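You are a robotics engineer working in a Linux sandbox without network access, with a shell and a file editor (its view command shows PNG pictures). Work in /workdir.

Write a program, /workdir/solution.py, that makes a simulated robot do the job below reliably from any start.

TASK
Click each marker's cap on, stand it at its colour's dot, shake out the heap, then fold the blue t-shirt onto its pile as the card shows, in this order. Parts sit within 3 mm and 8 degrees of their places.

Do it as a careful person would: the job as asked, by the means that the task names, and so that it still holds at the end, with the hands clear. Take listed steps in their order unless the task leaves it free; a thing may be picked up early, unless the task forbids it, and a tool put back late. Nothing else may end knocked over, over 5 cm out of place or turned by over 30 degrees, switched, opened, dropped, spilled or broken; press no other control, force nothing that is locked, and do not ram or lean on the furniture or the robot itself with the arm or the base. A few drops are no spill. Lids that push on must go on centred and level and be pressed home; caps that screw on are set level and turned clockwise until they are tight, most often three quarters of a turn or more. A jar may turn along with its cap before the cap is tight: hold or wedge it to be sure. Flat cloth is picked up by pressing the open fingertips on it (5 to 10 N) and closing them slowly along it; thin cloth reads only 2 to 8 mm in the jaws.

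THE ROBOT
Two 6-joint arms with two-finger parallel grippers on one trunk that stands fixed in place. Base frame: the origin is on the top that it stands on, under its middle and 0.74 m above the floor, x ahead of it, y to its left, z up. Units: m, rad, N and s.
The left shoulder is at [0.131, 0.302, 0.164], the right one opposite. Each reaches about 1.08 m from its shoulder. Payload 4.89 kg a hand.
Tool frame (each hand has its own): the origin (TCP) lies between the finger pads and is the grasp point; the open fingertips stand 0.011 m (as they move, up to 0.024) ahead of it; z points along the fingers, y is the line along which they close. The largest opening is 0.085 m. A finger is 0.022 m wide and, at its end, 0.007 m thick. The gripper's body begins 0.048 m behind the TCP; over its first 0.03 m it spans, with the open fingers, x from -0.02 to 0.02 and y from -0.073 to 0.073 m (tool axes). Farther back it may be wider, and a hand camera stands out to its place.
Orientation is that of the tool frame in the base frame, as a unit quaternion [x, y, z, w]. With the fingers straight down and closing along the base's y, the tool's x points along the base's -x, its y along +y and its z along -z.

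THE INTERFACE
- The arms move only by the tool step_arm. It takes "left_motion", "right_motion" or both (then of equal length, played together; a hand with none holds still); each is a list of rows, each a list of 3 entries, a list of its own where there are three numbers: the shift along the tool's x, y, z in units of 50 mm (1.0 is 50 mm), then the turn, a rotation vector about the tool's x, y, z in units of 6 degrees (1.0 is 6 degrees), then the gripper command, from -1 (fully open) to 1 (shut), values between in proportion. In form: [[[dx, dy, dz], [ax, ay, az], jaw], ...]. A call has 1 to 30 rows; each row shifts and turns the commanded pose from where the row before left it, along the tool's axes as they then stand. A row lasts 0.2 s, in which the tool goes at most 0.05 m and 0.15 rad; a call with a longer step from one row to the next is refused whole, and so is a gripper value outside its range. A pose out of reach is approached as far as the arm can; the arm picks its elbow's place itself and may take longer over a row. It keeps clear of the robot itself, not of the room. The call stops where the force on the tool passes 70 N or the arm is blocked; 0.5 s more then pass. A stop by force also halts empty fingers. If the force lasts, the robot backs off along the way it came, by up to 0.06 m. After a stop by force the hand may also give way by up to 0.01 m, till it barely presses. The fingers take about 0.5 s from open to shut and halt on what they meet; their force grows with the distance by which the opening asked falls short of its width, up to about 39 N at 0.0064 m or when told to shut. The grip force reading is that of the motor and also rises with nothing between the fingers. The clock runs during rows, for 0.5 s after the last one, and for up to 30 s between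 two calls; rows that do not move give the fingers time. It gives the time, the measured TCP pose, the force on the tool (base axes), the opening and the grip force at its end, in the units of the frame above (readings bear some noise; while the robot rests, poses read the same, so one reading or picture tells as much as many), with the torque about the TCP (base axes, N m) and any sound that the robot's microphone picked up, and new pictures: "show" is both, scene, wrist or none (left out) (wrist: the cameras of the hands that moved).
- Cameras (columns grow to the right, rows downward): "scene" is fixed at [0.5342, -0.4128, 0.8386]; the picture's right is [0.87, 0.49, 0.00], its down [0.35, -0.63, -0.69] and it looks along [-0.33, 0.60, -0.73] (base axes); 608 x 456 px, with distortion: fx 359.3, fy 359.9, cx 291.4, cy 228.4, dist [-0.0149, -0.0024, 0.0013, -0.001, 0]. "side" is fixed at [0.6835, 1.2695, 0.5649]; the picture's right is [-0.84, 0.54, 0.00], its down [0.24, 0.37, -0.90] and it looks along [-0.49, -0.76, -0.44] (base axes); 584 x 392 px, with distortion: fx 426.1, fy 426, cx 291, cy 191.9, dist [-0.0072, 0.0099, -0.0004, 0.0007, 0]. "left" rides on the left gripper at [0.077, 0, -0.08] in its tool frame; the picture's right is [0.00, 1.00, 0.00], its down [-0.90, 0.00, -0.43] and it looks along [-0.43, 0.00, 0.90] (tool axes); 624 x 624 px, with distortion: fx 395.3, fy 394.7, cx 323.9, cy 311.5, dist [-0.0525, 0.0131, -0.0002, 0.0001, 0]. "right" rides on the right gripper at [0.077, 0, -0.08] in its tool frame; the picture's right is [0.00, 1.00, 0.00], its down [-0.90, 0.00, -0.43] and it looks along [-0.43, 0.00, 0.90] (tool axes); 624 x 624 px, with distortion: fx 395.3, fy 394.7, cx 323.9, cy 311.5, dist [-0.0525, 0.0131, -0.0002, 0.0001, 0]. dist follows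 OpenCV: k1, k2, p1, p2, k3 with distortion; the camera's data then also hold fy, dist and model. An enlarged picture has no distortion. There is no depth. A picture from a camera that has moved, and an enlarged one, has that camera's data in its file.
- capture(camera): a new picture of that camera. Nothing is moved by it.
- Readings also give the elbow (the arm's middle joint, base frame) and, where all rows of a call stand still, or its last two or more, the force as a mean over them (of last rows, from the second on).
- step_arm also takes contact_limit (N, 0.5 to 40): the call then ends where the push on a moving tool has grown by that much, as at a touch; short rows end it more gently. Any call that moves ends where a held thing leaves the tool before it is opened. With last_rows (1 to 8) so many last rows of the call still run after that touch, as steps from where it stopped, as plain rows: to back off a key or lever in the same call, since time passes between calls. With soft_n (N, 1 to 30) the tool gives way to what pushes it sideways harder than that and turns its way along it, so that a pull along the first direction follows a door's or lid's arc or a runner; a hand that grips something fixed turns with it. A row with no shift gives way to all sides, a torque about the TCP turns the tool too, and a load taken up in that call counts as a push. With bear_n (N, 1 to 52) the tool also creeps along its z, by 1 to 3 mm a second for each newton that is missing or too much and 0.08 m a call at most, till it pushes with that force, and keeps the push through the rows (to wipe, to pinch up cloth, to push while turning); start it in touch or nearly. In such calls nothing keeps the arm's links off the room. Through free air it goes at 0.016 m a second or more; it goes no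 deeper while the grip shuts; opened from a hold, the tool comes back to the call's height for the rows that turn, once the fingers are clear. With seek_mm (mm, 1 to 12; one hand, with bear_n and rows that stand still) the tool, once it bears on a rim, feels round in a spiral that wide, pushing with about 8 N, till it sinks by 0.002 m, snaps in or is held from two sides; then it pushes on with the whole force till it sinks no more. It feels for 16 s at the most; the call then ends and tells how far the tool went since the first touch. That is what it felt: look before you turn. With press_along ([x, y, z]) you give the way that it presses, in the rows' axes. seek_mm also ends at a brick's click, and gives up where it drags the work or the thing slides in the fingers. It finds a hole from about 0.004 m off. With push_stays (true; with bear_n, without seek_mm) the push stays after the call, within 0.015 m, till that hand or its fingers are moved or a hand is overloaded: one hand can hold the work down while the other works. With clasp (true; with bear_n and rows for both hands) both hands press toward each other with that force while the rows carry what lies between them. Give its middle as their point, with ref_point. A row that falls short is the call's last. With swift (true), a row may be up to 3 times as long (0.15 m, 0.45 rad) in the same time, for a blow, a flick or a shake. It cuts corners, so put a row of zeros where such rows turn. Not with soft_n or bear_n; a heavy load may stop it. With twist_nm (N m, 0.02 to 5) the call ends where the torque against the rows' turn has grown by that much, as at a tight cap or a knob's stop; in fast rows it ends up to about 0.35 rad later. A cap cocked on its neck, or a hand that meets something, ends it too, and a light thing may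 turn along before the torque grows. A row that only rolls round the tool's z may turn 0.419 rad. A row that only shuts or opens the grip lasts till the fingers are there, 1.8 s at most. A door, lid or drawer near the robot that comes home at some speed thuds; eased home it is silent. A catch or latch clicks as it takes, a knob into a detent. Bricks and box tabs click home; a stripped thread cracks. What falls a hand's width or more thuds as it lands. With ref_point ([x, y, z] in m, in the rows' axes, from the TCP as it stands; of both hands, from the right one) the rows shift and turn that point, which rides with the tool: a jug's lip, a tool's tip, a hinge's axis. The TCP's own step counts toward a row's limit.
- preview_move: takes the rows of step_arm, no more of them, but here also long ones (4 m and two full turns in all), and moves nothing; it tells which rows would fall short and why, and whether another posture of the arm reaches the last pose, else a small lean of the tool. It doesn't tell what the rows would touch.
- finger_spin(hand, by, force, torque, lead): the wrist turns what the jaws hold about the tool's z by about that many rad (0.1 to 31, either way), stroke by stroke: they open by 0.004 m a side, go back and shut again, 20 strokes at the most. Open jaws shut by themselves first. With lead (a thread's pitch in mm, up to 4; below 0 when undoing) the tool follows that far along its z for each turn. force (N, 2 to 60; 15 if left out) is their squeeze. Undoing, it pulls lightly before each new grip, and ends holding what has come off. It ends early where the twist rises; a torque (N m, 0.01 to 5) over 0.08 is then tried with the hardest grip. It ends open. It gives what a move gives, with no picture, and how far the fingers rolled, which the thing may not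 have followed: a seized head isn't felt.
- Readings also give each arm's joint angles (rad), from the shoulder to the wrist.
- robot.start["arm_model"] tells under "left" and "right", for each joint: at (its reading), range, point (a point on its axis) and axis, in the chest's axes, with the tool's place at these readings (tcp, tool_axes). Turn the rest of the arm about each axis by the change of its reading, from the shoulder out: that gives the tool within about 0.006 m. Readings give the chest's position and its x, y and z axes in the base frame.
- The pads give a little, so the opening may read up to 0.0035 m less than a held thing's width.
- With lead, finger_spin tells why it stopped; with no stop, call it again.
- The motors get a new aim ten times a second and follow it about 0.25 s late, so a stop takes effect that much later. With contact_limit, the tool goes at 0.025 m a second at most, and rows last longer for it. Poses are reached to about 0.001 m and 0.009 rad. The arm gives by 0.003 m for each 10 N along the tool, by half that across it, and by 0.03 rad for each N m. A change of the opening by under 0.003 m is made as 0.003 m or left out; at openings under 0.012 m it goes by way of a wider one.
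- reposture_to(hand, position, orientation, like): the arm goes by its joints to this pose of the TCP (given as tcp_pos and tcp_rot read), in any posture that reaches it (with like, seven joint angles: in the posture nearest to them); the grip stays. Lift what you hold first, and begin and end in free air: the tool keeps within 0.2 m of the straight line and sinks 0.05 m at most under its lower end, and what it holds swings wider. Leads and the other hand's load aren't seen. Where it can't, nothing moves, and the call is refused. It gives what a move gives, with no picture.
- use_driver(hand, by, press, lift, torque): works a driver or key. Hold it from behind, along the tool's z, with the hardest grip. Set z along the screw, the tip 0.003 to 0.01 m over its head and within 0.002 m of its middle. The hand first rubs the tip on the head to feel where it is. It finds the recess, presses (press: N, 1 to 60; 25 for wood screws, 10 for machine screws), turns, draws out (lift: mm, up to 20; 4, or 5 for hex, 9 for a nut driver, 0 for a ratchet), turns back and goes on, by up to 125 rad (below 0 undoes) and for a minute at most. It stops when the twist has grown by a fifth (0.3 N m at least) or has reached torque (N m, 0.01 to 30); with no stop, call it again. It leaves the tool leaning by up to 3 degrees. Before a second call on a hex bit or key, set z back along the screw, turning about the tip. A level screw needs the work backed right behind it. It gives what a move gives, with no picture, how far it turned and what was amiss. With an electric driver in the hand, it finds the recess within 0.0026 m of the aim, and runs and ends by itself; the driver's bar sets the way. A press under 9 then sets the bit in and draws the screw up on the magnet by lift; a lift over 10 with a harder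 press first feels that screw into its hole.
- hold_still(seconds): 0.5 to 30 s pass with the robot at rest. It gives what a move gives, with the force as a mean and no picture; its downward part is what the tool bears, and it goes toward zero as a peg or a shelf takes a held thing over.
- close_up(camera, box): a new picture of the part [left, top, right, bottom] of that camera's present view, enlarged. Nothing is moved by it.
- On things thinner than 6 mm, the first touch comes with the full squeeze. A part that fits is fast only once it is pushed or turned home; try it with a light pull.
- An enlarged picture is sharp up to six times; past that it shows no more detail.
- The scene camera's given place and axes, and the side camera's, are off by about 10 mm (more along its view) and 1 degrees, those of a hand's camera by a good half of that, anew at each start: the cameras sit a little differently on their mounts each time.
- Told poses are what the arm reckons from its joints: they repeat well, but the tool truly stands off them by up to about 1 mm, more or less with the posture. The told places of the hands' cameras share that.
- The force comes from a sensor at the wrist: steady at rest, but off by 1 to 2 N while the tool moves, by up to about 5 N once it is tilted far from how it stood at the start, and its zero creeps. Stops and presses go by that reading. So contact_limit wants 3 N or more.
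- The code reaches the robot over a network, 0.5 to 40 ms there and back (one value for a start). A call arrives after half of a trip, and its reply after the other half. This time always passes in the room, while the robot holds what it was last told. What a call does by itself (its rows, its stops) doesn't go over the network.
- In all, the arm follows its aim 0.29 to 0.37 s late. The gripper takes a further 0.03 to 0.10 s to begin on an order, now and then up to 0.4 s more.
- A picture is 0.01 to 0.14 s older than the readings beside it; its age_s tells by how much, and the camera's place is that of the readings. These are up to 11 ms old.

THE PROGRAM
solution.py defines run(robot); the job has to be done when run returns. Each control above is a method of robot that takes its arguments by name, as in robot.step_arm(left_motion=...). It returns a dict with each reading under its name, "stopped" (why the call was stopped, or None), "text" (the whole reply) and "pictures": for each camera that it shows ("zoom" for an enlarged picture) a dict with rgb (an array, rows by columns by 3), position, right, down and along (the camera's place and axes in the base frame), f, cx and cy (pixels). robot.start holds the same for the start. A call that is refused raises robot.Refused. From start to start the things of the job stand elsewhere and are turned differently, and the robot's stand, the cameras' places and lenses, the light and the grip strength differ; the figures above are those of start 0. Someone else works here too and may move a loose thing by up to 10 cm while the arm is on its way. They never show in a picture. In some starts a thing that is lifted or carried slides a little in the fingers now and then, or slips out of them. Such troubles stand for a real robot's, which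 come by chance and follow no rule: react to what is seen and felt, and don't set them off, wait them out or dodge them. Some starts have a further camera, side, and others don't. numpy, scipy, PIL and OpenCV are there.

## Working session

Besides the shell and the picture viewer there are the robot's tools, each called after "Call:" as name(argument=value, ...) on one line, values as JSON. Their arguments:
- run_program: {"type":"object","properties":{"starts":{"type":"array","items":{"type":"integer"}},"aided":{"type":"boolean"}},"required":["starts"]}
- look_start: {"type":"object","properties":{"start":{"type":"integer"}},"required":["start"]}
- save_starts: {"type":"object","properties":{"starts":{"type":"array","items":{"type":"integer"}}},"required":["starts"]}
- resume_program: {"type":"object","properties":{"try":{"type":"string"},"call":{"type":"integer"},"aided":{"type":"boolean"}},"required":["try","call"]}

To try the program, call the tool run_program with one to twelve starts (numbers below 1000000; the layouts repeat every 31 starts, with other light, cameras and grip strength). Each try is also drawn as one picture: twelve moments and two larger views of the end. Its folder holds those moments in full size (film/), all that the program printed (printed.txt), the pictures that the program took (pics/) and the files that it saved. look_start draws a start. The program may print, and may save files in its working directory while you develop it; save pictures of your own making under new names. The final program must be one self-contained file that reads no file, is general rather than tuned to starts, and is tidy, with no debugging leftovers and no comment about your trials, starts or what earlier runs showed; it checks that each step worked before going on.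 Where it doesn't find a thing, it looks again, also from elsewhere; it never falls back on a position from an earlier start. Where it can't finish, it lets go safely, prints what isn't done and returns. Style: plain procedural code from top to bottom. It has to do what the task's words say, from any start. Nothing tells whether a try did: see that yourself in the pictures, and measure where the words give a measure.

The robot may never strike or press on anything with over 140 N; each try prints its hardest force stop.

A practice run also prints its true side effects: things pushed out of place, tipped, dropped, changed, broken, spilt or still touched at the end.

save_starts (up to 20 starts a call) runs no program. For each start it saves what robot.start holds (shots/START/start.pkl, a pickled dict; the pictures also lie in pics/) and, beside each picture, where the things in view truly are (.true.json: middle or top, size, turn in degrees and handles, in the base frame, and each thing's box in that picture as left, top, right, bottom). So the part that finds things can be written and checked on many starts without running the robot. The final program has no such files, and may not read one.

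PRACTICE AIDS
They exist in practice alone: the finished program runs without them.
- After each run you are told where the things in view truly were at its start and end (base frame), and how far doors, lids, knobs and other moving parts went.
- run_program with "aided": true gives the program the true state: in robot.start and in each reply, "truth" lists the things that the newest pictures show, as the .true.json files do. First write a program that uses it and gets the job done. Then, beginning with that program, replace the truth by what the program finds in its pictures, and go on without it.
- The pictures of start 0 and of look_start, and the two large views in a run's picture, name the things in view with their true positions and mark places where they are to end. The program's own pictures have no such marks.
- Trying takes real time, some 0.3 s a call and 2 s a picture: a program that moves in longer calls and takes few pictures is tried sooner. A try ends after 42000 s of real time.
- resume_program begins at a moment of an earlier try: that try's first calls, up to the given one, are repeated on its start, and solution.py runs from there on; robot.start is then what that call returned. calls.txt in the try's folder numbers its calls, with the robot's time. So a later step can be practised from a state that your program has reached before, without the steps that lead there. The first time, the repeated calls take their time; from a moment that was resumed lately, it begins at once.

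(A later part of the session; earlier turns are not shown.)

```bash
cd /workdir/src; cat base.py kin.py cam.py
```

```text
import itertools
import math
import numpy as np
import cv2
from scipy import ndimage
from scipy.optimize import least_squares
from scipy.spatial.transform import Rotation as Rot

HANDS = ("left", "right")
X, Y, Z = np.eye(3)
DEG = math.pi / 180
OTHER = {"left": "right", "right": "left"}
OPEN = 0.085
ARM_BASE = np.array([0.06, -0.42, 0.164])
CAMERA = np.array([0.077, 0.0, -0.08])
COLOURS = ("red", "yellow", "green", "purple")
BLOCK_TOP = 0.049
S = {}


class Stuck(Exception):
    pass


def unit(v):
    v = np.asarray(v, float)
    return v / max(np.linalg.norm(v), 1e-12)


def vec(x, y, z):
    return np.array([x, y, z], float)


def at(p, z):
    return vec(p[0], p[1], z)


def flat(angle):
    return vec(math.cos(angle), math.sin(angle), 0)


def spin(axis, angle):
    return cv2.Rodrigues(unit(axis) * angle)[0]


def frame(z, y):
    z = unit(z)
    y = np.asarray(y, float)
    y = unit(y - z * (y @ z))
    return np.column_stack([np.cross(y, z), y, z])


def tool(heading=0.0, tilt=0.0):
    """Fingers leaning from straight down toward the heading (degrees); the camera rides on the heading's side."""
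    return spin(Z, heading * DEG) @ spin(Y, -tilt * DEG) @ frame(-Z, -Y)


def begin(robot):
    S.update(robot=robot, last=robot.start, rods={}, laid={}, shift=np.zeros(3), jaw={h: -1.0 for h in HANDS}, mount={h: np.zeros(6) for h in HANDS},
             table=np.array([[-0.28, -0.53], [0.52, 0.95]]))
    S["block moved"], S["pile moved"] = np.zeros((2, 3))


def call(name, **kw):
    reply = getattr(S["robot"], name)(**kw)
    if "left_tcp_pos" in reply:
        S["last"] = reply
    return reply


def pose(hand):
    r = S["last"]
    return np.array(r[hand + "_tcp_pos"], float), Rot.from_quat(r[hand + "_tcp_rot"]).as_matrix()


def opening(hand):
    return S["last"][hand + "_gripper_width"]


def force(hand):
    return np.array(S["last"][hand + "_contact_force"], float)


def jaw_of(width):
    return float(np.clip(1 - 2 * width / OPEN, -1, 1))


def tip_ahead(width):
    return float(np.interp(width, [0, 0.02, 0.04, 0.06, OPEN], [0.0235, 0.024, 0.022, 0.018, 0.010]))


def line(a, b, n):
    (p, R), (q, Q) = a[:2], b[:2]
    w = Rot.from_matrix(R.T @ Q).as_rotvec()
    return [(p + (q - p) * k / n, R @ Rot.from_rotvec(w * k / n).as_matrix(), *b[2:]) for k in range(1, n + 1)]


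def rows_between(a, b, step, turn):
    return int(max(1, math.ceil(np.linalg.norm(b[0] - a[0]) / step), math.ceil(Rot.from_matrix(a[1].T @ b[1]).magnitude() / turn)))


def play(paths, **kw):
    count = max(len(p) for p in paths.values())
    rows = {}
    for hand, path in paths.items():
        path = list(path) + [path[-1]] * (count - len(path))
        p, R = pose(hand)
        rows[hand] = []
        for q, Q, *width in path:
            if width:
                S["jaw"][hand] = jaw_of(width[0])
            rows[hand].append([(R.T @ (q - p) / 0.05).tolist(), (Rot.from_matrix(R.T @ Q).as_rotvec() / (6 * DEG)).tolist(), S["jaw"][hand]])
            p, R = q, Q
    for i in range(0, count, 30):
        reply = call("step_arm", **{h + "_motion": r[i:i + 30] for h, r in rows.items()}, **kw)
        if reply["stopped"] and "contact_limit" in kw:
            return reply
        if reply["stopped"]:
            raise Stuck("a move was stopped: " + reply["stopped"])
    if "out of reach" in reply["text"] and any(np.linalg.norm(pose(h)[0] - path[-1][0]) > 0.012 for h, path in paths.items()):
        raise Stuck("an arm fell short of its goal")
    return reply


def through(stops, step=0.048, turn=0.145):
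    """Rows for both hands through a list of stops; each stop maps hands to (place, axes[, opening])."""
    hands = [h for h in HANDS if any(h in s for s in stops)]
    now = {h: pose(h) for h in hands}
    paths = {h: [] for h in hands}
    for stop in stops:
        goal = {h: (np.array(stop[h][0], float), *stop[h][1:]) if h in stop else now[h][:2] for h in hands}
        n = max(rows_between(now[h], goal[h], stop.get("step", step), turn) for h in hands)
        for h in hands:
            paths[h] += line(now[h], goal[h], max(n, stop.get("rows", 1)))
        now = goal
    return paths


def go(*stops, step=0.048, turn=0.145, **kw):
    goal = {h: kw.pop(h) for h in HANDS if h in kw}
    return play(through(list(stops) or [goal], step, turn), **kw)


FIXED = np.array([[[0.085, -0.217, 0], [0.485, 0.213, 0.009]], [[0.083, -0.217, 0], [0.487, -0.206, 0.021]], [[0.083, 0.202, 0], [0.487, 0.213, 0.021]],
                  [[0.093, 0.023, 0], [0.161, 0.193, BLOCK_TOP]], [[0.22, -0.032, 0], [0.475, 0.19, 0.052]]])
# For each part of an arm, from the shoulder to the fingers: its count of spheres, their radius, and the radius that the robot itself keeps clear.
LINKS = np.array([(3, 0.074, 0.093), (8, 0.06, 0.072), (2, 0.064, 0.089), (10, 0.048, 0.05), (4, 0.046, 0.053), (2, 0.046, 0.053), (6, 0.044, 0.043),
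                  (2, 0.028, 0.022), (2, 0.018, 0.018), (1, 0.012, 0.03)])
ARM_RADII, GUARD_RADII = np.repeat(LINKS[:, 1:], LINKS[:, 0].astype(int), axis=0).T
OWN_GUARDS = GUARD_RADII[:, None] + GUARD_RADII
GUARDS = OWN_GUARDS + 0.005
GUARDS[:29, [34, -1]] += 0.028
GUARDS = np.maximum(GUARDS, GUARDS.T)


def dot(a, b):
    return (a * b).sum(-1, keepdims=True)


def arm(hand, p, R):
    """The arm's posture for tool poses: its last joint's angle, its margin to the joint limits, and the middles of spheres that cover it."""
    mirror = vec(1, 1 if hand == "right" else -1, 1)
    x, y, z, p = R[..., 0] * mirror, R[..., 1] * mirror, R[..., 2] * mirror, p * mirror
    wrist = p - 0.242 * z
    to_x, to_y = dot(wrist - ARM_BASE, X), dot(wrist - ARM_BASE, Y)
    swing = np.arctan2(to_y, to_x) - np.arcsin(np.minimum(1.0, 0.134 / np.hypot(to_x, to_y)))
    out, side = np.cos(swing) * X + np.sin(swing) * Y, np.cos(swing) * Y - np.sin(swing) * X
    link = np.cross(z, side)
    link = link / np.sqrt(dot(link, link) + 1e-12)
    knuckle = wrist - 0.1 * link
    far, high = dot(knuckle - ARM_BASE, out), dot(knuckle - ARM_BASE, Z)
    bend = np.arccos(np.clip((far ** 2 + high ** 2 - 0.425 ** 2 - 0.392 ** 2) / (2 * 0.425 * 0.392), -1, 1))
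    lift = np.arctan2(far, high) - np.arctan2(0.392 * np.sin(bend), 0.425 + 0.392 * np.cos(bend))
    pitch = lift + bend + np.arctan2(dot(link, Z), dot(link, out))
    roll = np.arctan2(dot(x, np.cross(link, z)), -dot(x, link))
    margins = [bend - 0.3, 2.8 - bend, lift + 1.6, pitch + 1.1, 4.7 - pitch, np.arccos(np.minimum(np.abs(dot(z, side)), 1)) - 0.3, 3.0 - np.abs(roll),
               swing + 2.85, np.hypot(to_x, to_y) - 0.15]
    upper = np.sin(lift) * out + np.cos(lift) * Z
    elbow = ARM_BASE + 0.425 * upper
    links = [(ARM_BASE + 0.065 * side, ARM_BASE + 0.143 * side), (ARM_BASE - 0.035 * upper + 0.149 * side, elbow + 0.01 * upper + 0.1 * side),
             (elbow - 0.01 * upper + 0.08 * side, elbow - 0.028 * upper + 0.16 * side), (elbow + 0.005 * side, knuckle - 0.13 * side), (knuckle - 0.135 * side, knuckle - 0.01 * side),
             (knuckle + 0.025 * link, knuckle + 0.068 * link), (wrist - 0.025 * z, wrist + 0.16 * z), (p + 0.04 * x - 0.10 * z, p + 0.08 * x - 0.095 * z),
             (p - 0.055 * y - 0.052 * z, p + 0.055 * y - 0.052 * z), (p, p)]
    middles = np.concatenate([np.linspace(a, b, int(n), axis=-2) for (a, b), n in zip(links, LINKS[:, 0])], axis=-2) * mirror
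    return roll[..., 0] * mirror[1], np.min(margins, axis=0)[..., 0], middles


def hand_balls(p, R, width):
    """Spheres that cover the fingers, the gripper's body and its camera."""
    tip, half = tip_ahead(width), width / 2
    finger = [(x * (0.011 - r), half + r, tip - back, r) for back, r in [(0.0036, 0.0036), (0.011, 0.004), (0.02, 0.006), (0.032, 0.008)] for x in (-1, 0, 1)]
    finger += [(0, half + 0.016, tip - 0.05, 0.014), (0, 0.04 + 0.3 * half, -0.055, 0.02), (0, 0.02, -0.07, 0.022)]
    balls = np.array(finger + [(x, -y, z, r) for x, y, z, r in finger] + [(0, 0, -0.11, 0.044), (0, 0, -0.16, 0.044), (0.08, 0, -0.09, 0.028), (0.05, 0, -0.10, 0.025)])
    return p[..., None, :] + balls[:, :3] @ np.swapaxes(R, -1, -2), balls[:, 3]


def boxes():
    placed = FIXED + S["shift"]
    placed[3] += S["block moved"]
    placed[4] += S["pile moved"]
    return placed


def clutter(centres, radii, but=(), tall=False):
    """How far these spheres keep from the table and from what is on it, or only from the tall things."""
    x, y, z = np.moveaxis(centres, -1, 0)
    outside = np.maximum(boxes()[:, 0] - centres[..., None, :], centres[..., None, :] - boxes()[:, 1])
    far = [(np.linalg.norm(np.maximum(outside, 0), axis=-1) + np.minimum(outside.max(-1), 0)).min(-1)]
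    if not tall:
        far += [z + 0.04 * (y > S["table"][1, 1] + radii), np.hypot(x, y) - np.where(z < 0.14, 0.056, 0.03), np.hypot(x - ARM_BASE[0], np.abs(y) + ARM_BASE[1]) - 0.08]
    for key, rod in S["rods"].items():
        if key not in but and (rod["kind"] == "standing" or not tall):
            reach = rod["length"] / 2 - 0.005
            along = np.clip(dot(centres - rod["centre"], rod["axis"]), -reach, reach + 0.03 * (rod["kind"] == "marker"))
            far.append(np.linalg.norm(centres - rod["centre"] - along * rod["axis"], axis=-1) - 0.01)
    return (np.min(far, axis=0) - radii).min(-1)


def apart(c, d, guards=GUARDS):
    """The gap between two sets of spheres; by default, those of the two arms."""
    squares = dot(c, c) + np.swapaxes(dot(d, d), -1, -2) - 2 * c @ np.swapaxes(d, -1, -2)
    return (np.sqrt(np.maximum(squares, 0)) - guards).min((-1, -2))


def gaps(margin, c):
    """How far an arm keeps from its limits, the walls, the table, the things on it, itself and the robot's fixed parts."""
    (x, y, z), r, (low, high) = np.moveaxis(c[..., :-1, :], -1, 0), ARM_RADII[:-1], S["table"]
    bases = np.hypot(np.hypot(x - ARM_BASE[0], np.abs(y) + ARM_BASE[1]), np.maximum(z - 0.18, 0)) - r - 0.072
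    around = np.min([x - low[0], y - low[1], z + 0.04 * (y > high[1] + r), np.hypot(x, y) - np.where(z - r / 2 < 0.12, 0.055, 0.028)], axis=0) - r
    itself = apart(c[..., 26:, :], c[..., :11, :], OWN_GUARDS[26:, :11])
    return np.min([margin / 2, around.min(-1), bases[..., 20:].min(-1), clutter(c[..., :-1, :], r, tall=True), itself], axis=0)


def room(hand, p, R, other=None):
    _, margin, c = arm(hand, p, R)
    return np.minimum(gaps(margin, c), apart(c, arm(OTHER[hand], *(other or pose(OTHER[hand]))[:2])[2]))


def stacked(poses):
    return np.array([q[0] for q in poses]), np.array([q[1] for q in poses])


def sweep(hand, a, b, n):
    """n poses from a to b on a straight line; the tool rolls the way round that its last joint allows."""
    (p, R), (q, Q) = a[:2], b[:2]
    first, last = arm(hand, p, R)[0], arm(hand, q, Q)[0]
    lean = np.cross(R[:, 2], Q[:, 2])
    angle = math.atan2(np.linalg.norm(lean), R[:, 2] @ Q[:, 2])
    parts = np.arange(1, n + 1) / n
    poses = [(p + (q - p) * t, spin(lean, angle * t) @ R) for t in parts]
    rolls = first + (last - first) * parts - arm(hand, *stacked(poses))[0]
    return [(place, axes @ spin(Z, roll), *b[2:]) for (place, axes), roll in zip(poses, rolls)]


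def route(hand, now, stops):
    """Rows from a pose through the stops, short enough for the tool's speed."""
    path = []
    for stop in stops:
        n = rows_between(now, stop, 0.048, 0.14)
        while True:
            leg = sweep(hand, now, stop, n)
            if all(rows_between(a, b, 0.049, 0.148) == 1 for a, b in zip([now] + leg, leg)) or n > 90:
                break
            n += max(1, n // 4)
        path, now = path + leg, stop
    return path


def leeway(hand, poses, other):
    """For each pose, the room that the arm has and how far the hand keeps from the things on the table."""
    p, R = stacked(poses)
    return np.minimum(room(hand, p, R, other), clutter(*hand_balls(p, R, max(opening(hand), *poses[-1][2:], 0))))


def free_way(hand, start, goal, other, high):
    """Rows through free air between two poses: straight if there is room, else by ever wider detours. None if there is no way."""
    enough = min(0.015, max(leeway(hand, [start, goal], other).min(), 0) - 0.003)
    best, dice, (halfway, axes) = (enough - 0.008, None), np.random.default_rng(0), sweep(hand, start, goal[:2], 2)[0]
    for wide in [0, *np.linspace(0.04, 0.45, 150)]:
        level = high + dice.uniform(0, wide / 2)
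        first, last = ([(at(p, level), R, *width)] * bool(p[2] < level - 0.002) for p, R, *width in (start[:2], goal))
        place = halfway + wide * unit(dice.normal(size=3))
        middle = [(at(place, max(place[2], level)), spin(dice.normal(size=3), dice.uniform(0, 1.5 * wide)) @ axes)] * bool(wide)
        if wide and leeway(hand, middle, other)[0] < enough:
            continue
        path = route(hand, start, first + middle + last + [goal])
        best = max(best, (leeway(hand, path, other).min(), path), key=lambda b: b[0])
        if best[0] >= enough:
            break
    return best[1]


def travel(hand, p, R, *width, high=0.0):
    path = free_way(hand, pose(hand), (np.array(p, float), R, *width), pose(OTHER[hand]), high)
    if path is None:
        raise Stuck(f"the {hand} arm finds no free way")
    return play({hand: path})


def rest():
    return vec(0.42, -0.06, 0.28) + S["shift"], tool(130, 10)


def approach(goals):
    """The hands through free air to their poses: together if there is room, else one after the other."""
    paths = {h: route(h, pose(h), [g]) for h, g in goals.items()}
    if len(paths) == 2:
        count = max(len(p) for p in paths.values())
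        paths = {h: p + p[-1:] * (count - len(p)) for h, p in paths.items()}
        if min(leeway(h, paths[h], stacked(paths[OTHER[h]])).min() for h in HANDS) > 0.01:
            return play(paths)
    moves = list(goals.items())
    for order in [moves, moves[::-1], [("right", rest())] + sorted(moves, key=lambda move: move[0])][:len(moves) * 2 - 1]:
        now, paths = {h: pose(h) for h in HANDS}, []
        for hand, goal in order:
            paths.append(room(hand, *goal[:2], now[OTHER[hand]]) > 0 and free_way(hand, now[hand], goal, now[OTHER[hand]], 0.08))
            now[hand] = goal
            if not paths[-1]:
                break
        else:
            return [play({hand: path}) for (hand, _), path in zip(order, paths)]
    raise Stuck("the arms find no free way")


def view(picture, hand):
    """A hand camera's picture with its lens, its told place, and the tool's axes when it was taken."""
    u, _, vt = np.linalg.svd(np.column_stack([picture["right"], picture["down"], picture["along"]]))
    lens = np.array([[picture["f"], 0, picture["cx"]], [0, picture.get("fy", picture["f"]), picture["cy"]], [0, 0, 1.0]])
    v = {"hand": hand, "rgb": picture["rgb"], "lens": lens, "dist": np.array(picture.get("dist", np.zeros(5)), float),
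         "told": (np.array(picture["position"], float), u @ vt)}
    return mounted(v, S["mount"][hand])


def mounted(v, mount):
    place, axes = v["told"]
    return dict(v, place=place + axes @ mount[:3], axes=axes @ cv2.Rodrigues(mount[3:])[0])


def snap(hand):
    return view(S["robot"].capture(camera=hand)["pictures"][hand], hand)


def project(v, points):
    local = (np.reshape(points, (-1, 3)) - v["place"]) @ v["axes"]
    xy = local[:, :2] / np.maximum(local[:, 2:], 1e-3)
    r2 = np.minimum((xy ** 2).sum(1, keepdims=True), 2.0)
    k1, k2, p1, p2, _ = v["dist"]
    x, y = xy[:, :1], xy[:, 1:]
    xy = xy * (1 + k1 * r2 + k2 * r2 ** 2) + np.hstack([2 * p1 * x * y + p2 * (r2 + 2 * x * x), p1 * (r2 + 2 * y * y) + 2 * p2 * x * y]) * (r2 < 2)
    return xy * v["lens"][[0, 1], [0, 1]] + v["lens"][:2, 2]


def rays(v, pixels):
    n = cv2.undistortPoints(np.array(pixels, float).reshape(-1, 1, 2), v["lens"], v["dist"]).reshape(-1, 2)
    return np.column_stack([n, np.ones(len(n))]) @ v["axes"].T


def on_level(v, pixels, z):
    d = rays(v, pixels)
    return v["place"] + d * (z - v["place"][2]) / d[:, 2:]


def warp(v, grid, layer=None):
    """The picture, or a layer of its size, laid onto a grid of points; black where the picture ends."""
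    uv = project(v, grid).reshape(*grid.shape[:2], 2).astype(np.float32)
    return cv2.remap(v["rgb"] if layer is None else layer, uv[..., 0], uv[..., 1], cv2.INTER_LINEAR)


def from_above(v, corner, size, z, cell):
    xs, ys = (corner[k] + cell * np.arange(round(size[k] / cell)) for k in (0, 1))
    return warp(v, np.stack(np.meshgrid(xs, ys, [z], indexing="ij"), -1)[:, :, 0]), None


def sample(v, points):
    return warp(v, np.reshape(points, (1, -1, 3)))[0].astype(float)


def aim(target, R, distance, across=0.0, up=0.0):
    """The tool pose from which its camera sees the target clear of the fingers."""
    return np.array(target, float) - R @ (CAMERA + distance * unit([up - 0.17, across, 1])), R


def chroma(rgb):
    logs = np.log(np.asarray(rgb, np.float32) + 6)
    return logs[..., 0] - logs[..., 1], logs[..., 2] - logs[..., 1]


def tinted(rgb, colour):
    a, b = chroma(rgb)
    tests = {"red": (a + 0.6 * b > 0.45) & (b < 0.15), "yellow": (a + b < np.interp(rgb[..., 1], [180, 235], [-0.48, -0.28])) & (a > -0.1),
             "green": (a + 0.5 * b < -0.55) & (a < -0.2) & (b < -0.15), "purple": (b > 0.28) & (a > 0.12),
             "blue": (b > 0.08) & (b - a > 0.3) & (a < 0), "white": (np.abs(a - 0.03) < 0.13) & (np.abs(b + 0.04) < 0.2)}
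    return tests[colour] & (np.max(rgb, axis=-1) > (70 if colour == "white" else 22))


def blobs(v, colour):
    """The pixels of each patch of that colour."""
    mask = ndimage.binary_opening(tinted(cv2.GaussianBlur(v["rgb"], (0, 0), 0.7), colour))
    labels, _ = ndimage.label(ndimage.binary_fill_holes(ndimage.binary_closing(mask)))
    found = [np.argwhere(labels[box] == k + 1)[:, ::-1] + [box[1].start, box[0].start] for k, box in enumerate(ndimage.find_objects(labels))]
    return [b for b in found if len(b) > 25]


def ring(centre, axis, radius, n=16):
    u = unit(np.cross(axis, Z if abs(axis[2]) < 0.9 else X))
    t = np.arange(n)[:, None] * 2 * math.pi / n
    return centre + radius * (np.cos(t) * u + np.sin(t) * np.cross(axis, u))


def find_dots(v):
    """The pixel of each colour's dot: a small round patch on a white strip."""
    dots = {}
    for colour in COLOURS:
        for blob in blobs(v, colour):
            points = on_level(v, blob, BLOCK_TOP)
            middle, spread = points.mean(0), np.sqrt(np.linalg.eigvalsh(np.cov(points[:, :2].T)))
            whole = blob.min() > 1 and blob.max() < len(v["rgb"]) - 2
            if whole and 0.002 < spread[0] and spread[1] < min(0.0045, 1.25 * spread[0]):
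                if tinted(sample(v, ring(middle, Z, 0.0095)), "white").mean() > 0.5:
                    dots[colour] = project(v, middle)[0]
    return dots


def fit_mounts(views):
    """Where the hand cameras truly sit and where the dots are, from several views of the dots."""
    seen = [(v, find_dots(v)) for v in views]
    first = [np.median([on_level(v, d[c], BLOCK_TOP)[0] for v, d in seen if c in d], axis=0) for c in COLOURS]

    def misses(x):
        mounts, dots = dict(zip(HANDS, x[:12].reshape(2, 6))), dict(zip(COLOURS, x[12:].reshape(4, 3)))
        out = [(project(mounted(v, mounts[v["hand"]]), dots[c])[0] - d[c]) / 0.7 for v, d in seen for c in d]
        return np.concatenate(out + [x[:12] / np.tile([0.005, 0.005, 0.012] + [0.01] * 3, 2), (x[14::3] - BLOCK_TOP) / 0.001])

    fit = least_squares(misses, np.r_[np.zeros(12), np.ravel(first)], x_scale=0.01, loss="soft_l1", f_scale=2.0)
    S["mount"] = dict(zip(HANDS, fit.x[:12].reshape(2, 6)))
    S["dots"] = dict(zip(COLOURS, fit.x[12:].reshape(4, 3)))
    return float(np.sqrt(np.mean(fit.fun ** 2)))
```

```bash
cd /workdir/src; cat cloth.py see.py
```

```text
FILM = set()  #D
LAYER = 0.0008
LEANS = np.array([(heading, tilt) for heading in range(0, 360, 20) for tilt in (-30, -15, 0, 15, 30, 45, 58)], float)


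def fingers_at(point, R, width=0.0):
    """The tool's place at which the lowest edge of the fingertips is at the point."""
    return np.array(point, float) - R[..., 2] * tip_ahead(width) + R[..., 0] * 0.011 * np.clip(R[..., 2:, 0] / 0.25, -1, 1)


def tip_of(hand):
    p, R = pose(hand)
    return p - fingers_at(np.zeros(3), R, opening(hand))


def lean_of(hand):
    R = pose(hand)[1]
    return np.array([math.atan2(-R[0, 1], R[1, 1]) / DEG + 180, math.asin(R[2, 0]) / DEG])


def options(hand, point, leans, sway):
    """The poses with these leans that bring the fingertips to the point and leave the arm room."""
    R = sway @ Rot.from_euler("ZY", leans * [1, -1], degrees=True).as_matrix() @ tool()
    p = fingers_at(point, R)
    roll, margin, spheres = arm(hand, p, R)
    table = {"p": p, "R": R, "roll": roll, "spheres": spheres, "free": gaps(margin, spheres), "lean": leans}
    return {key: column[table["free"] > 0.003] for key, column in table.items()}


def plan(given, closing=None, slant=0.0, spacing=0.09):
    """Legs of tool poses that take each hand's fingertips along its track, with room for both arms. A track's points are (x, y, z)
    or (x, y, z, degrees by which the hand has turned). The hands go on from where they are; or, given the ways in which their fingers
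    should close at the second point, they begin at the first."""
    tracks = {h: np.array([np.r_[point, 0][:4] for point in [tip_of(h)] * (closing is None) + list(t)]) for h, t in given.items()}
    lengths = np.max([np.linalg.norm(np.diff(t, axis=0) * [1, 1, 1, 0.002], axis=1) for t in tracks.values()], axis=0)
    marks = np.r_[0, np.cumsum(np.maximum(np.ceil(lengths / spacing), 1))].astype(int)
    points = {h: np.transpose([np.interp(np.arange(marks[-1] + 1), marks, column) for column in t.T]) for h, t in tracks.items()}
    stages, total = [], 0
    for k in range(marks[-1] + 1):
        stage, cost = {}, {}
        for hand in HANDS:
            if hand not in tracks or (k == 0 and closing is None):
                p, R = pose(hand)
                roll, _, spheres = arm(hand, p[None], R[None])
                stage[hand] = {"p": p[None], "R": R[None], "roll": roll, "spheres": spheres, "free": np.ones(1), "lean": lean_of(hand)[None], "turned": 0}
            else:
                first = lean_of(hand)[0] if closing is None else math.atan2(closing[hand][1], closing[hand][0]) / DEG + 90
                sway = spin(np.cross(Z, closing[hand]), slant) if closing and k <= marks[1] else np.eye(3)
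                stage[hand] = options(hand, points[hand][k, :3], LEANS + [first + points[hand][k, 3], 0], sway) | {"turned": points[hand][k, 3]}
            if not len(stage[hand]["p"]):
                raise Stuck("an arm can't reach the shirt")
            cost[hand] = (np.maximum(0.025 - stage[hand]["free"], 0) / 0.008) ** 2 + 0.3 * (stage[hand]["lean"][:, 1] / 30) ** 2
            if hand in tracks and k > 0:
                cost[hand] = cost[hand] + 3 * np.sin((stage[hand]["lean"][:, 0] - first - points[hand][k, 3]) * DEG) ** 2
            if k == marks[1] and hand in (closing or ()):
                cost[hand] = cost[hand] + 2 * (stage[hand]["lean"][:, 1] / 30) ** 2 + 20 * np.cross(stage[hand]["R"][:, :, 1], closing[hand])[:, 2] ** 2
        gap = np.array([apart(spheres, stage["right"]["spheres"]) for spheres in stage["left"]["spheres"]])
        here = cost["left"][:, None] + cost["right"] + (np.maximum(0.025 - gap, 0) / 0.008) ** 2 + 1e6 * (gap < 0.003) * (k > 0 or closing is not None)
        for hand in HANDS * (k > 0):
            now, before = stage[hand], stages[-1][hand]
            change = np.abs((now["lean"] - before["lean"][:, None] - [now["turned"] - before["turned"], 0] + 180) % 360 - 180) / [20, 15]
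            jump = (change.max(-1) > 1.6) | (np.abs(now["roll"] - before["roll"][:, None]) > 2)
            ways = total[:, None, :] + (change ** 2 @ [2.0, 0.5] + 1e6 * jump)[:, :, None]
            now["from"], total = ways.argmin(0).T, ways.min(0).T
        total = total + here
        stages.append(stage)
    if total.min() >= 1e6 and spacing > 0.04:
        return plan(given, closing, slant, 0.03)
    if total.min() >= 1e6:
        raise Stuck("the arms have no room for a move with the shirt")
    i, j = np.unravel_index(total.argmin(), total.shape)
    poses = []
    for stage in stages[::-1]:
        poses.insert(0, {h: (stage[h]["p"][n], stage[h]["R"][n]) for h, n in zip(HANDS, (i, j)) if h in tracks})
        if "from" in stage["left"]:
            j = stage["right"]["from"][i, j]
            i = stage["left"]["from"][j, i]
    S["plan cost"] = total.min()  #D
    return [poses[a:b] for a, b in zip(np.r_[0, marks[:-1] + 1], marks + 1)][closing is None:]


def follow(legs, step=0.048, **kw):
    """Plays planned legs with the shirt in hand."""
    reply = go(*sum(legs, []), step=step, **kw)
    if any(opening(h) < LAYER for h in legs[0][0]):
        raise Stuck("the shirt slipped out of the fingers")
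    return reply


def stroked(track, stroke):
    """The track with two more points: to stroke the edge flat once it is let go, and to rise from it."""
    end = np.r_[track[-1], 0][:4]
    return list(track) + [end + np.r_[stroke, 0], end + np.r_[stroke + 0.07 * Z, 0]]


def lay(legs, step=0.035):
    """Carries the shirt along all but the last two legs, opens the fingers and goes on along those."""
    *carry, stroke, rise = legs
    follow(carry, step)
    film("over", FILM)  #D
    opened = {h: (0.7 * p + 0.3 * stroke[-1][h][0], R, 0.028) for h, (p, R) in carry[-1][-1].items()}
    go(opened | {"rows": 3}, stroke[-1] | {"step": 0.012}, *rise)


def inward(m, spot):
    return at(unit(m["points"][np.linalg.norm(m["points"] - spot[:2], axis=1) < 0.035].mean(0) - spot[:2]), 0)


def take(hands, width):
    """Presses the open fingertips on the cloth under them and closes them along it."""
    for widths in ([width] * 3, [(width + 0.015) / 2, 0.015, 0, 0]):
        call("step_arm", **{h + "_motion": [[[0, 0, 0], [0, 0, 0], jaw_of(w)] for w in widths] for h in hands}, bear_n=10)
        film("took", FILM & set(hands))  #D
    S["jaw"] |= {h: 1.0 for h in hands}


def pinch(m, tracks, closing=None, width=0.024, layers=2):
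    """Pinches so many layers at the cloth's edge, at the first point of each hand's track, and farther in if it gets too few. The hand leans
    so that its outer finger reaches the table while the inner one presses on the stack. Gives the legs that are planned from there on."""
    closing = closing or {h: -inward(m, t[0]) for h, t in tracks.items()}
    hover, down, *legs = plan({h: [t[0] + 0.07 * Z] + t for h, t in tracks.items()}, closing, (layers - 2) * 0.001 / width)
    approach({h: (p, R, width) for h, (p, R) in hover[0].items()})
    hands = list(tracks)
    for farther in (0, 0.004, 0.009):
        poses = {h: (down[-1][h][0] + farther * inward(m, tracks[h][0]), down[-1][h][1]) for h in hands}
        go(*({h: (p + above / R[2, 2] * R[:, 2], R, width + farther) for h, (p, R) in poses.items()} | {"step": step} for above, step in [(0.025, 0.035), (0.011, 0.008)]))
        take(hands, width + farther)
        say("pinch " + " ".join(f"{h[0]}{lean_of(h).round()}" for h in tracks) + f" cost {S['plan cost']:.0f}")  #D
        hands = [h for h in hands if opening(h) < (layers - 1.2) * LAYER]
        if not hands:
            return legs
    raise Stuck("the fingers didn't get hold of the shirt")


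def shake(hands, size, n):
    now = {h: pose(h) for h in hands}
    follow([[{h: (p - Z * down, R) for h, (p, R) in now.items()} for down in [size, 0] * n + [0, 0]]], step=0.14, swift=True)


def lookout(hand, target, distance, headings, other=None, tilts=(8, 18, 28, 40, 55, 70)):
    """The steepest pose with room from which the hand's camera sees the target."""
    for tilt, heading in itertools.product(tilts, headings):
        p, R = aim(target, tool(heading, tilt), distance)
        if room(hand, p, R, other) > 0.015:
            return p, R, OPEN
    raise Stuck("there is no room to look at the shirt")


CELL = 0.002
CORNER, CELLS = np.array([-0.3, -0.35]), (500, 800)
HALF_SHIRT = np.array([(0, 0), (0, 0.17), (0.28, 0.175), (0.268, 0.21), (0.359, 0.274), (0.438, 0.152), (0.473, 0.074), (0.486, 0.06), (0.476, 0)])


def hidden_in(v, pile):
    """Where in the picture the robot, or the pile, hides what lies on the table."""
    hidden = np.zeros(v["rgb"].shape[:2], np.uint8)
    for hand, side in zip(HANDS, (-1, 1)):
        foot = np.array([at(ARM_BASE * side, z) * [side, 1, 1] for z in (0.03, 0.1, 0.17)])
        for centres, radii in [(arm(hand, *pose(hand))[2], ARM_RADII), hand_balls(*pose(hand), opening(hand)), (foot, np.full(3, 0.072))]:
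            for pixel, depth, radius in zip(project(v, centres), (centres - v["place"]) @ v["axes"][:, 2], radii):
                if depth > 1.5 * radius and np.abs(pixel).max() < 2000:
                    cv2.circle(hidden, pixel.astype(int).tolist(), int(6 + 1.12 * v["lens"][0, 0] * radius / depth), 1, -1)
    corners = np.array(list(itertools.product(*(boxes()[4] + [[-0.012], [0.012]]).T)))
    if pile and ((corners - v["place"]) @ v["axes"][:, 2]).min() > 0.02:
        cv2.fillConvexPoly(hidden, cv2.convexHull(project(v, corners).astype(np.int32)), 1)
    return hidden


def glance(hand, pile=True):
    v = snap(hand)
    return dict(v, hidden=hidden_in(v, pile))


def is_blue(rgb):
    a, b = chroma(cv2.GaussianBlur(rgb, (0, 0), 0.8))
    return (b > 0.10) & (b - a > 0.28) & (a < 0.02) & (rgb.max(-1) > 20)


def cloth_map(views, z, limit=np.inf):
    """The shirt as seen from above at the level z, up to a limit in y: which cells are seen, and how far each lies outside its outline."""
    grid = np.dstack([*(CORNER[:, None, None] + CELL * np.indices(CELLS)), np.full(CELLS, z)])
    rgb, seen = np.zeros((*CELLS, 3), np.uint8), np.zeros(CELLS, bool)
    for v in views:
        new = warp(v, grid, 255 - 255 * v["hidden"]) == 255
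        rgb[new & ~seen], seen = warp(v, grid)[new & ~seen], seen | new
    distance, nearest = ndimage.distance_transform_edt(~seen, return_indices=True)
    blue = is_blue(rgb[tuple(nearest)]) & (distance < 0.03 / CELL) & (grid[..., 1] < limit)
    labels, count = ndimage.label(ndimage.binary_opening(ndimage.binary_fill_holes(ndimage.binary_closing(blue, iterations=2))))
    areas = ndimage.sum(seen, labels, range(1, count + 1)) * CELL ** 2
    if not count or areas.max() < 0.004:
        return None
    body = labels == 1 + areas.argmax()
    outside = np.where(body, 0.5 - ndimage.distance_transform_edt(body), ndimage.distance_transform_edt(~body) - 0.5) * CELL
    return {"rgb": rgb, "seen": seen, "body": body & seen, "outside": outside, "points": CORNER + CELL * np.argwhere(body & seen)}


def read(m, layer, points):
    return ndimage.map_coordinates(m[layer].astype(np.float32, copy=False), ((np.asarray(points)[..., :2] - CORNER) / CELL).T, order=1, mode="nearest")


def on_shirt(lie, u, w, z=0.0):
    """The point that lies u up from the middle of the hem and w to its right, for a shirt that lies at (x, y, angle)."""
    return at(lie, z) + np.multiply.outer(u, flat(lie[2])) + np.multiply.outer(w, flat(lie[2] - math.pi / 2))


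def in_shirt(lie, points):
    offset = np.asarray(points)[..., :2] - lie[:2]
    return offset @ flat(lie[2])[:2], offset @ flat(lie[2] - math.pi / 2)[:2]


def outline(sides):
    """Points (u, w) along these sides of the flat shirt, a centimetre apart, and the way out from each."""
    legs = [(np.linspace(a, b, math.ceil(np.linalg.norm(b - a) / 0.01), endpoint=False), unit((b - a)[::-1] * [-1, 1])) for a, b in zip(HALF_SHIRT, HALF_SHIRT[1:])]
    edge, out = np.vstack([points for points, _ in legs]), np.vstack([np.tile(way, (len(points), 1)) for points, way in legs])
    return np.vstack([edge * [1, s] for s in sides]), np.vstack([out * [1, s] for s in sides])


def refine(m, lie, edge):
    """The lie near this one at which the edge best follows the shirt's outline, and the misses at those of its points that are seen."""
    seen = read(m, "seen", on_shirt(lie, *edge.T)) > 0.5
    fit = least_squares(lambda x: read(m, "outside", on_shirt(x, *edge[seen].T)), lie, x_scale=[1, 1, 4], diff_step=1e-3, loss="cauchy", f_scale=0.005, max_nfev=30)
    return fit.x, np.where(seen, read(m, "outside", on_shirt(fit.x, *edge.T)), np.nan)


def match(m, edge, out):
    """The lie, anywhere and at any angle, at which the edge best follows the shirt's outline, and its misses."""
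    low, high = ((m["points"].min(0) - 0.05 - CORNER) / CELL).astype(int).clip(0), ((m["points"].max(0) + 0.05 - CORNER) / CELL).astype(int)
    signs = np.where(m["body"], 1.0, -1.0 * m["seen"])[low[0]:high[0]:2, low[1]:high[1]:2].astype(np.float32)
    middle, best = edge.mean(0), (-np.inf,)
    for angle in np.arange(0, 360, 5) * DEG:
        kernel = np.zeros((181, 181), np.float32)
        for offset in (-0.03, -0.016, -0.006, 0.006, 0.016):
            cells = np.round(on_shirt((0, 0, angle), *(edge - middle + offset * out).T)[:, :2] / (2 * CELL)).astype(int) + 90
            np.add.at(kernel, tuple(cells.T), 1 if offset < 0 else -1.5)
        scores = cv2.filter2D(np.pad(signs, 1, constant_values=-1), -1, kernel, borderType=cv2.BORDER_REPLICATE)[1:-1, 1:-1]
        place = CORNER + CELL * (low + 2 * np.array(np.unravel_index(scores.argmax(), scores.shape)))
        best = max(best, (scores.max(), np.r_[on_shirt((*place, angle), *-middle)[:2], angle]), key=lambda b: b[0])
    return refine(m, best[1], edge)


def agreement(misses, within):
    """The share of an edge that lies so near the outline, where unseen points count half."""
    unseen = np.isnan(misses)
    return ((np.abs(misses[~unseen]) < within).sum() + 0.5 * unseen.sum()) / len(misses)


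def side_piece(side):
    edge, out = outline([side])
    part = (np.abs(edge[:, 1]) > 0.1) & (edge[:, 0] > 0.02)
    return edge[part], out[part]


def print_area(m):
    """How much of the yellow and red print shows on the shirt, in square metres."""
    a, b = chroma(m["rgb"])
    inner = m["body"] & (m["outside"] < -0.008)
    return float(((b - a)[inner] < np.median((b - a)[m["body"]]) - 0.7).sum() * CELL ** 2)


def find_collar(m, lie):
    """The lie near this one at which the shirt's neck follows the outline, and how well it does."""
    edge, out = outline([1, -1])
    neck = np.abs(edge[:, 1]) < 0.085
    edge, neck = edge[neck & (edge[:, 0] > 0.4)], on_shirt(lie, 0.476, 0)
    best = (np.inf,)
    for angle in lie[2] + np.arange(-14, 15, 2) * DEG:
        origins = on_shirt((*neck[:2], angle), *np.meshgrid(np.arange(-0.06, 0.061, 0.003) - 0.476, np.arange(-0.04, 0.041, 0.003))).reshape(-1, 1, 3)
        misses = read(m, "outside", (origins + on_shirt((0, 0, angle), *edge.T)).reshape(-1, 3)).reshape(len(origins), -1)
        scores = np.minimum(np.abs(misses), 0.01).mean(1) + 0.002 * (angle - lie[2]) ** 2
        best = min(best, (scores.min(), np.r_[origins[scores.argmin(), 0, :2], angle]), key=lambda b: b[0])
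    return best[1], best[0]
```

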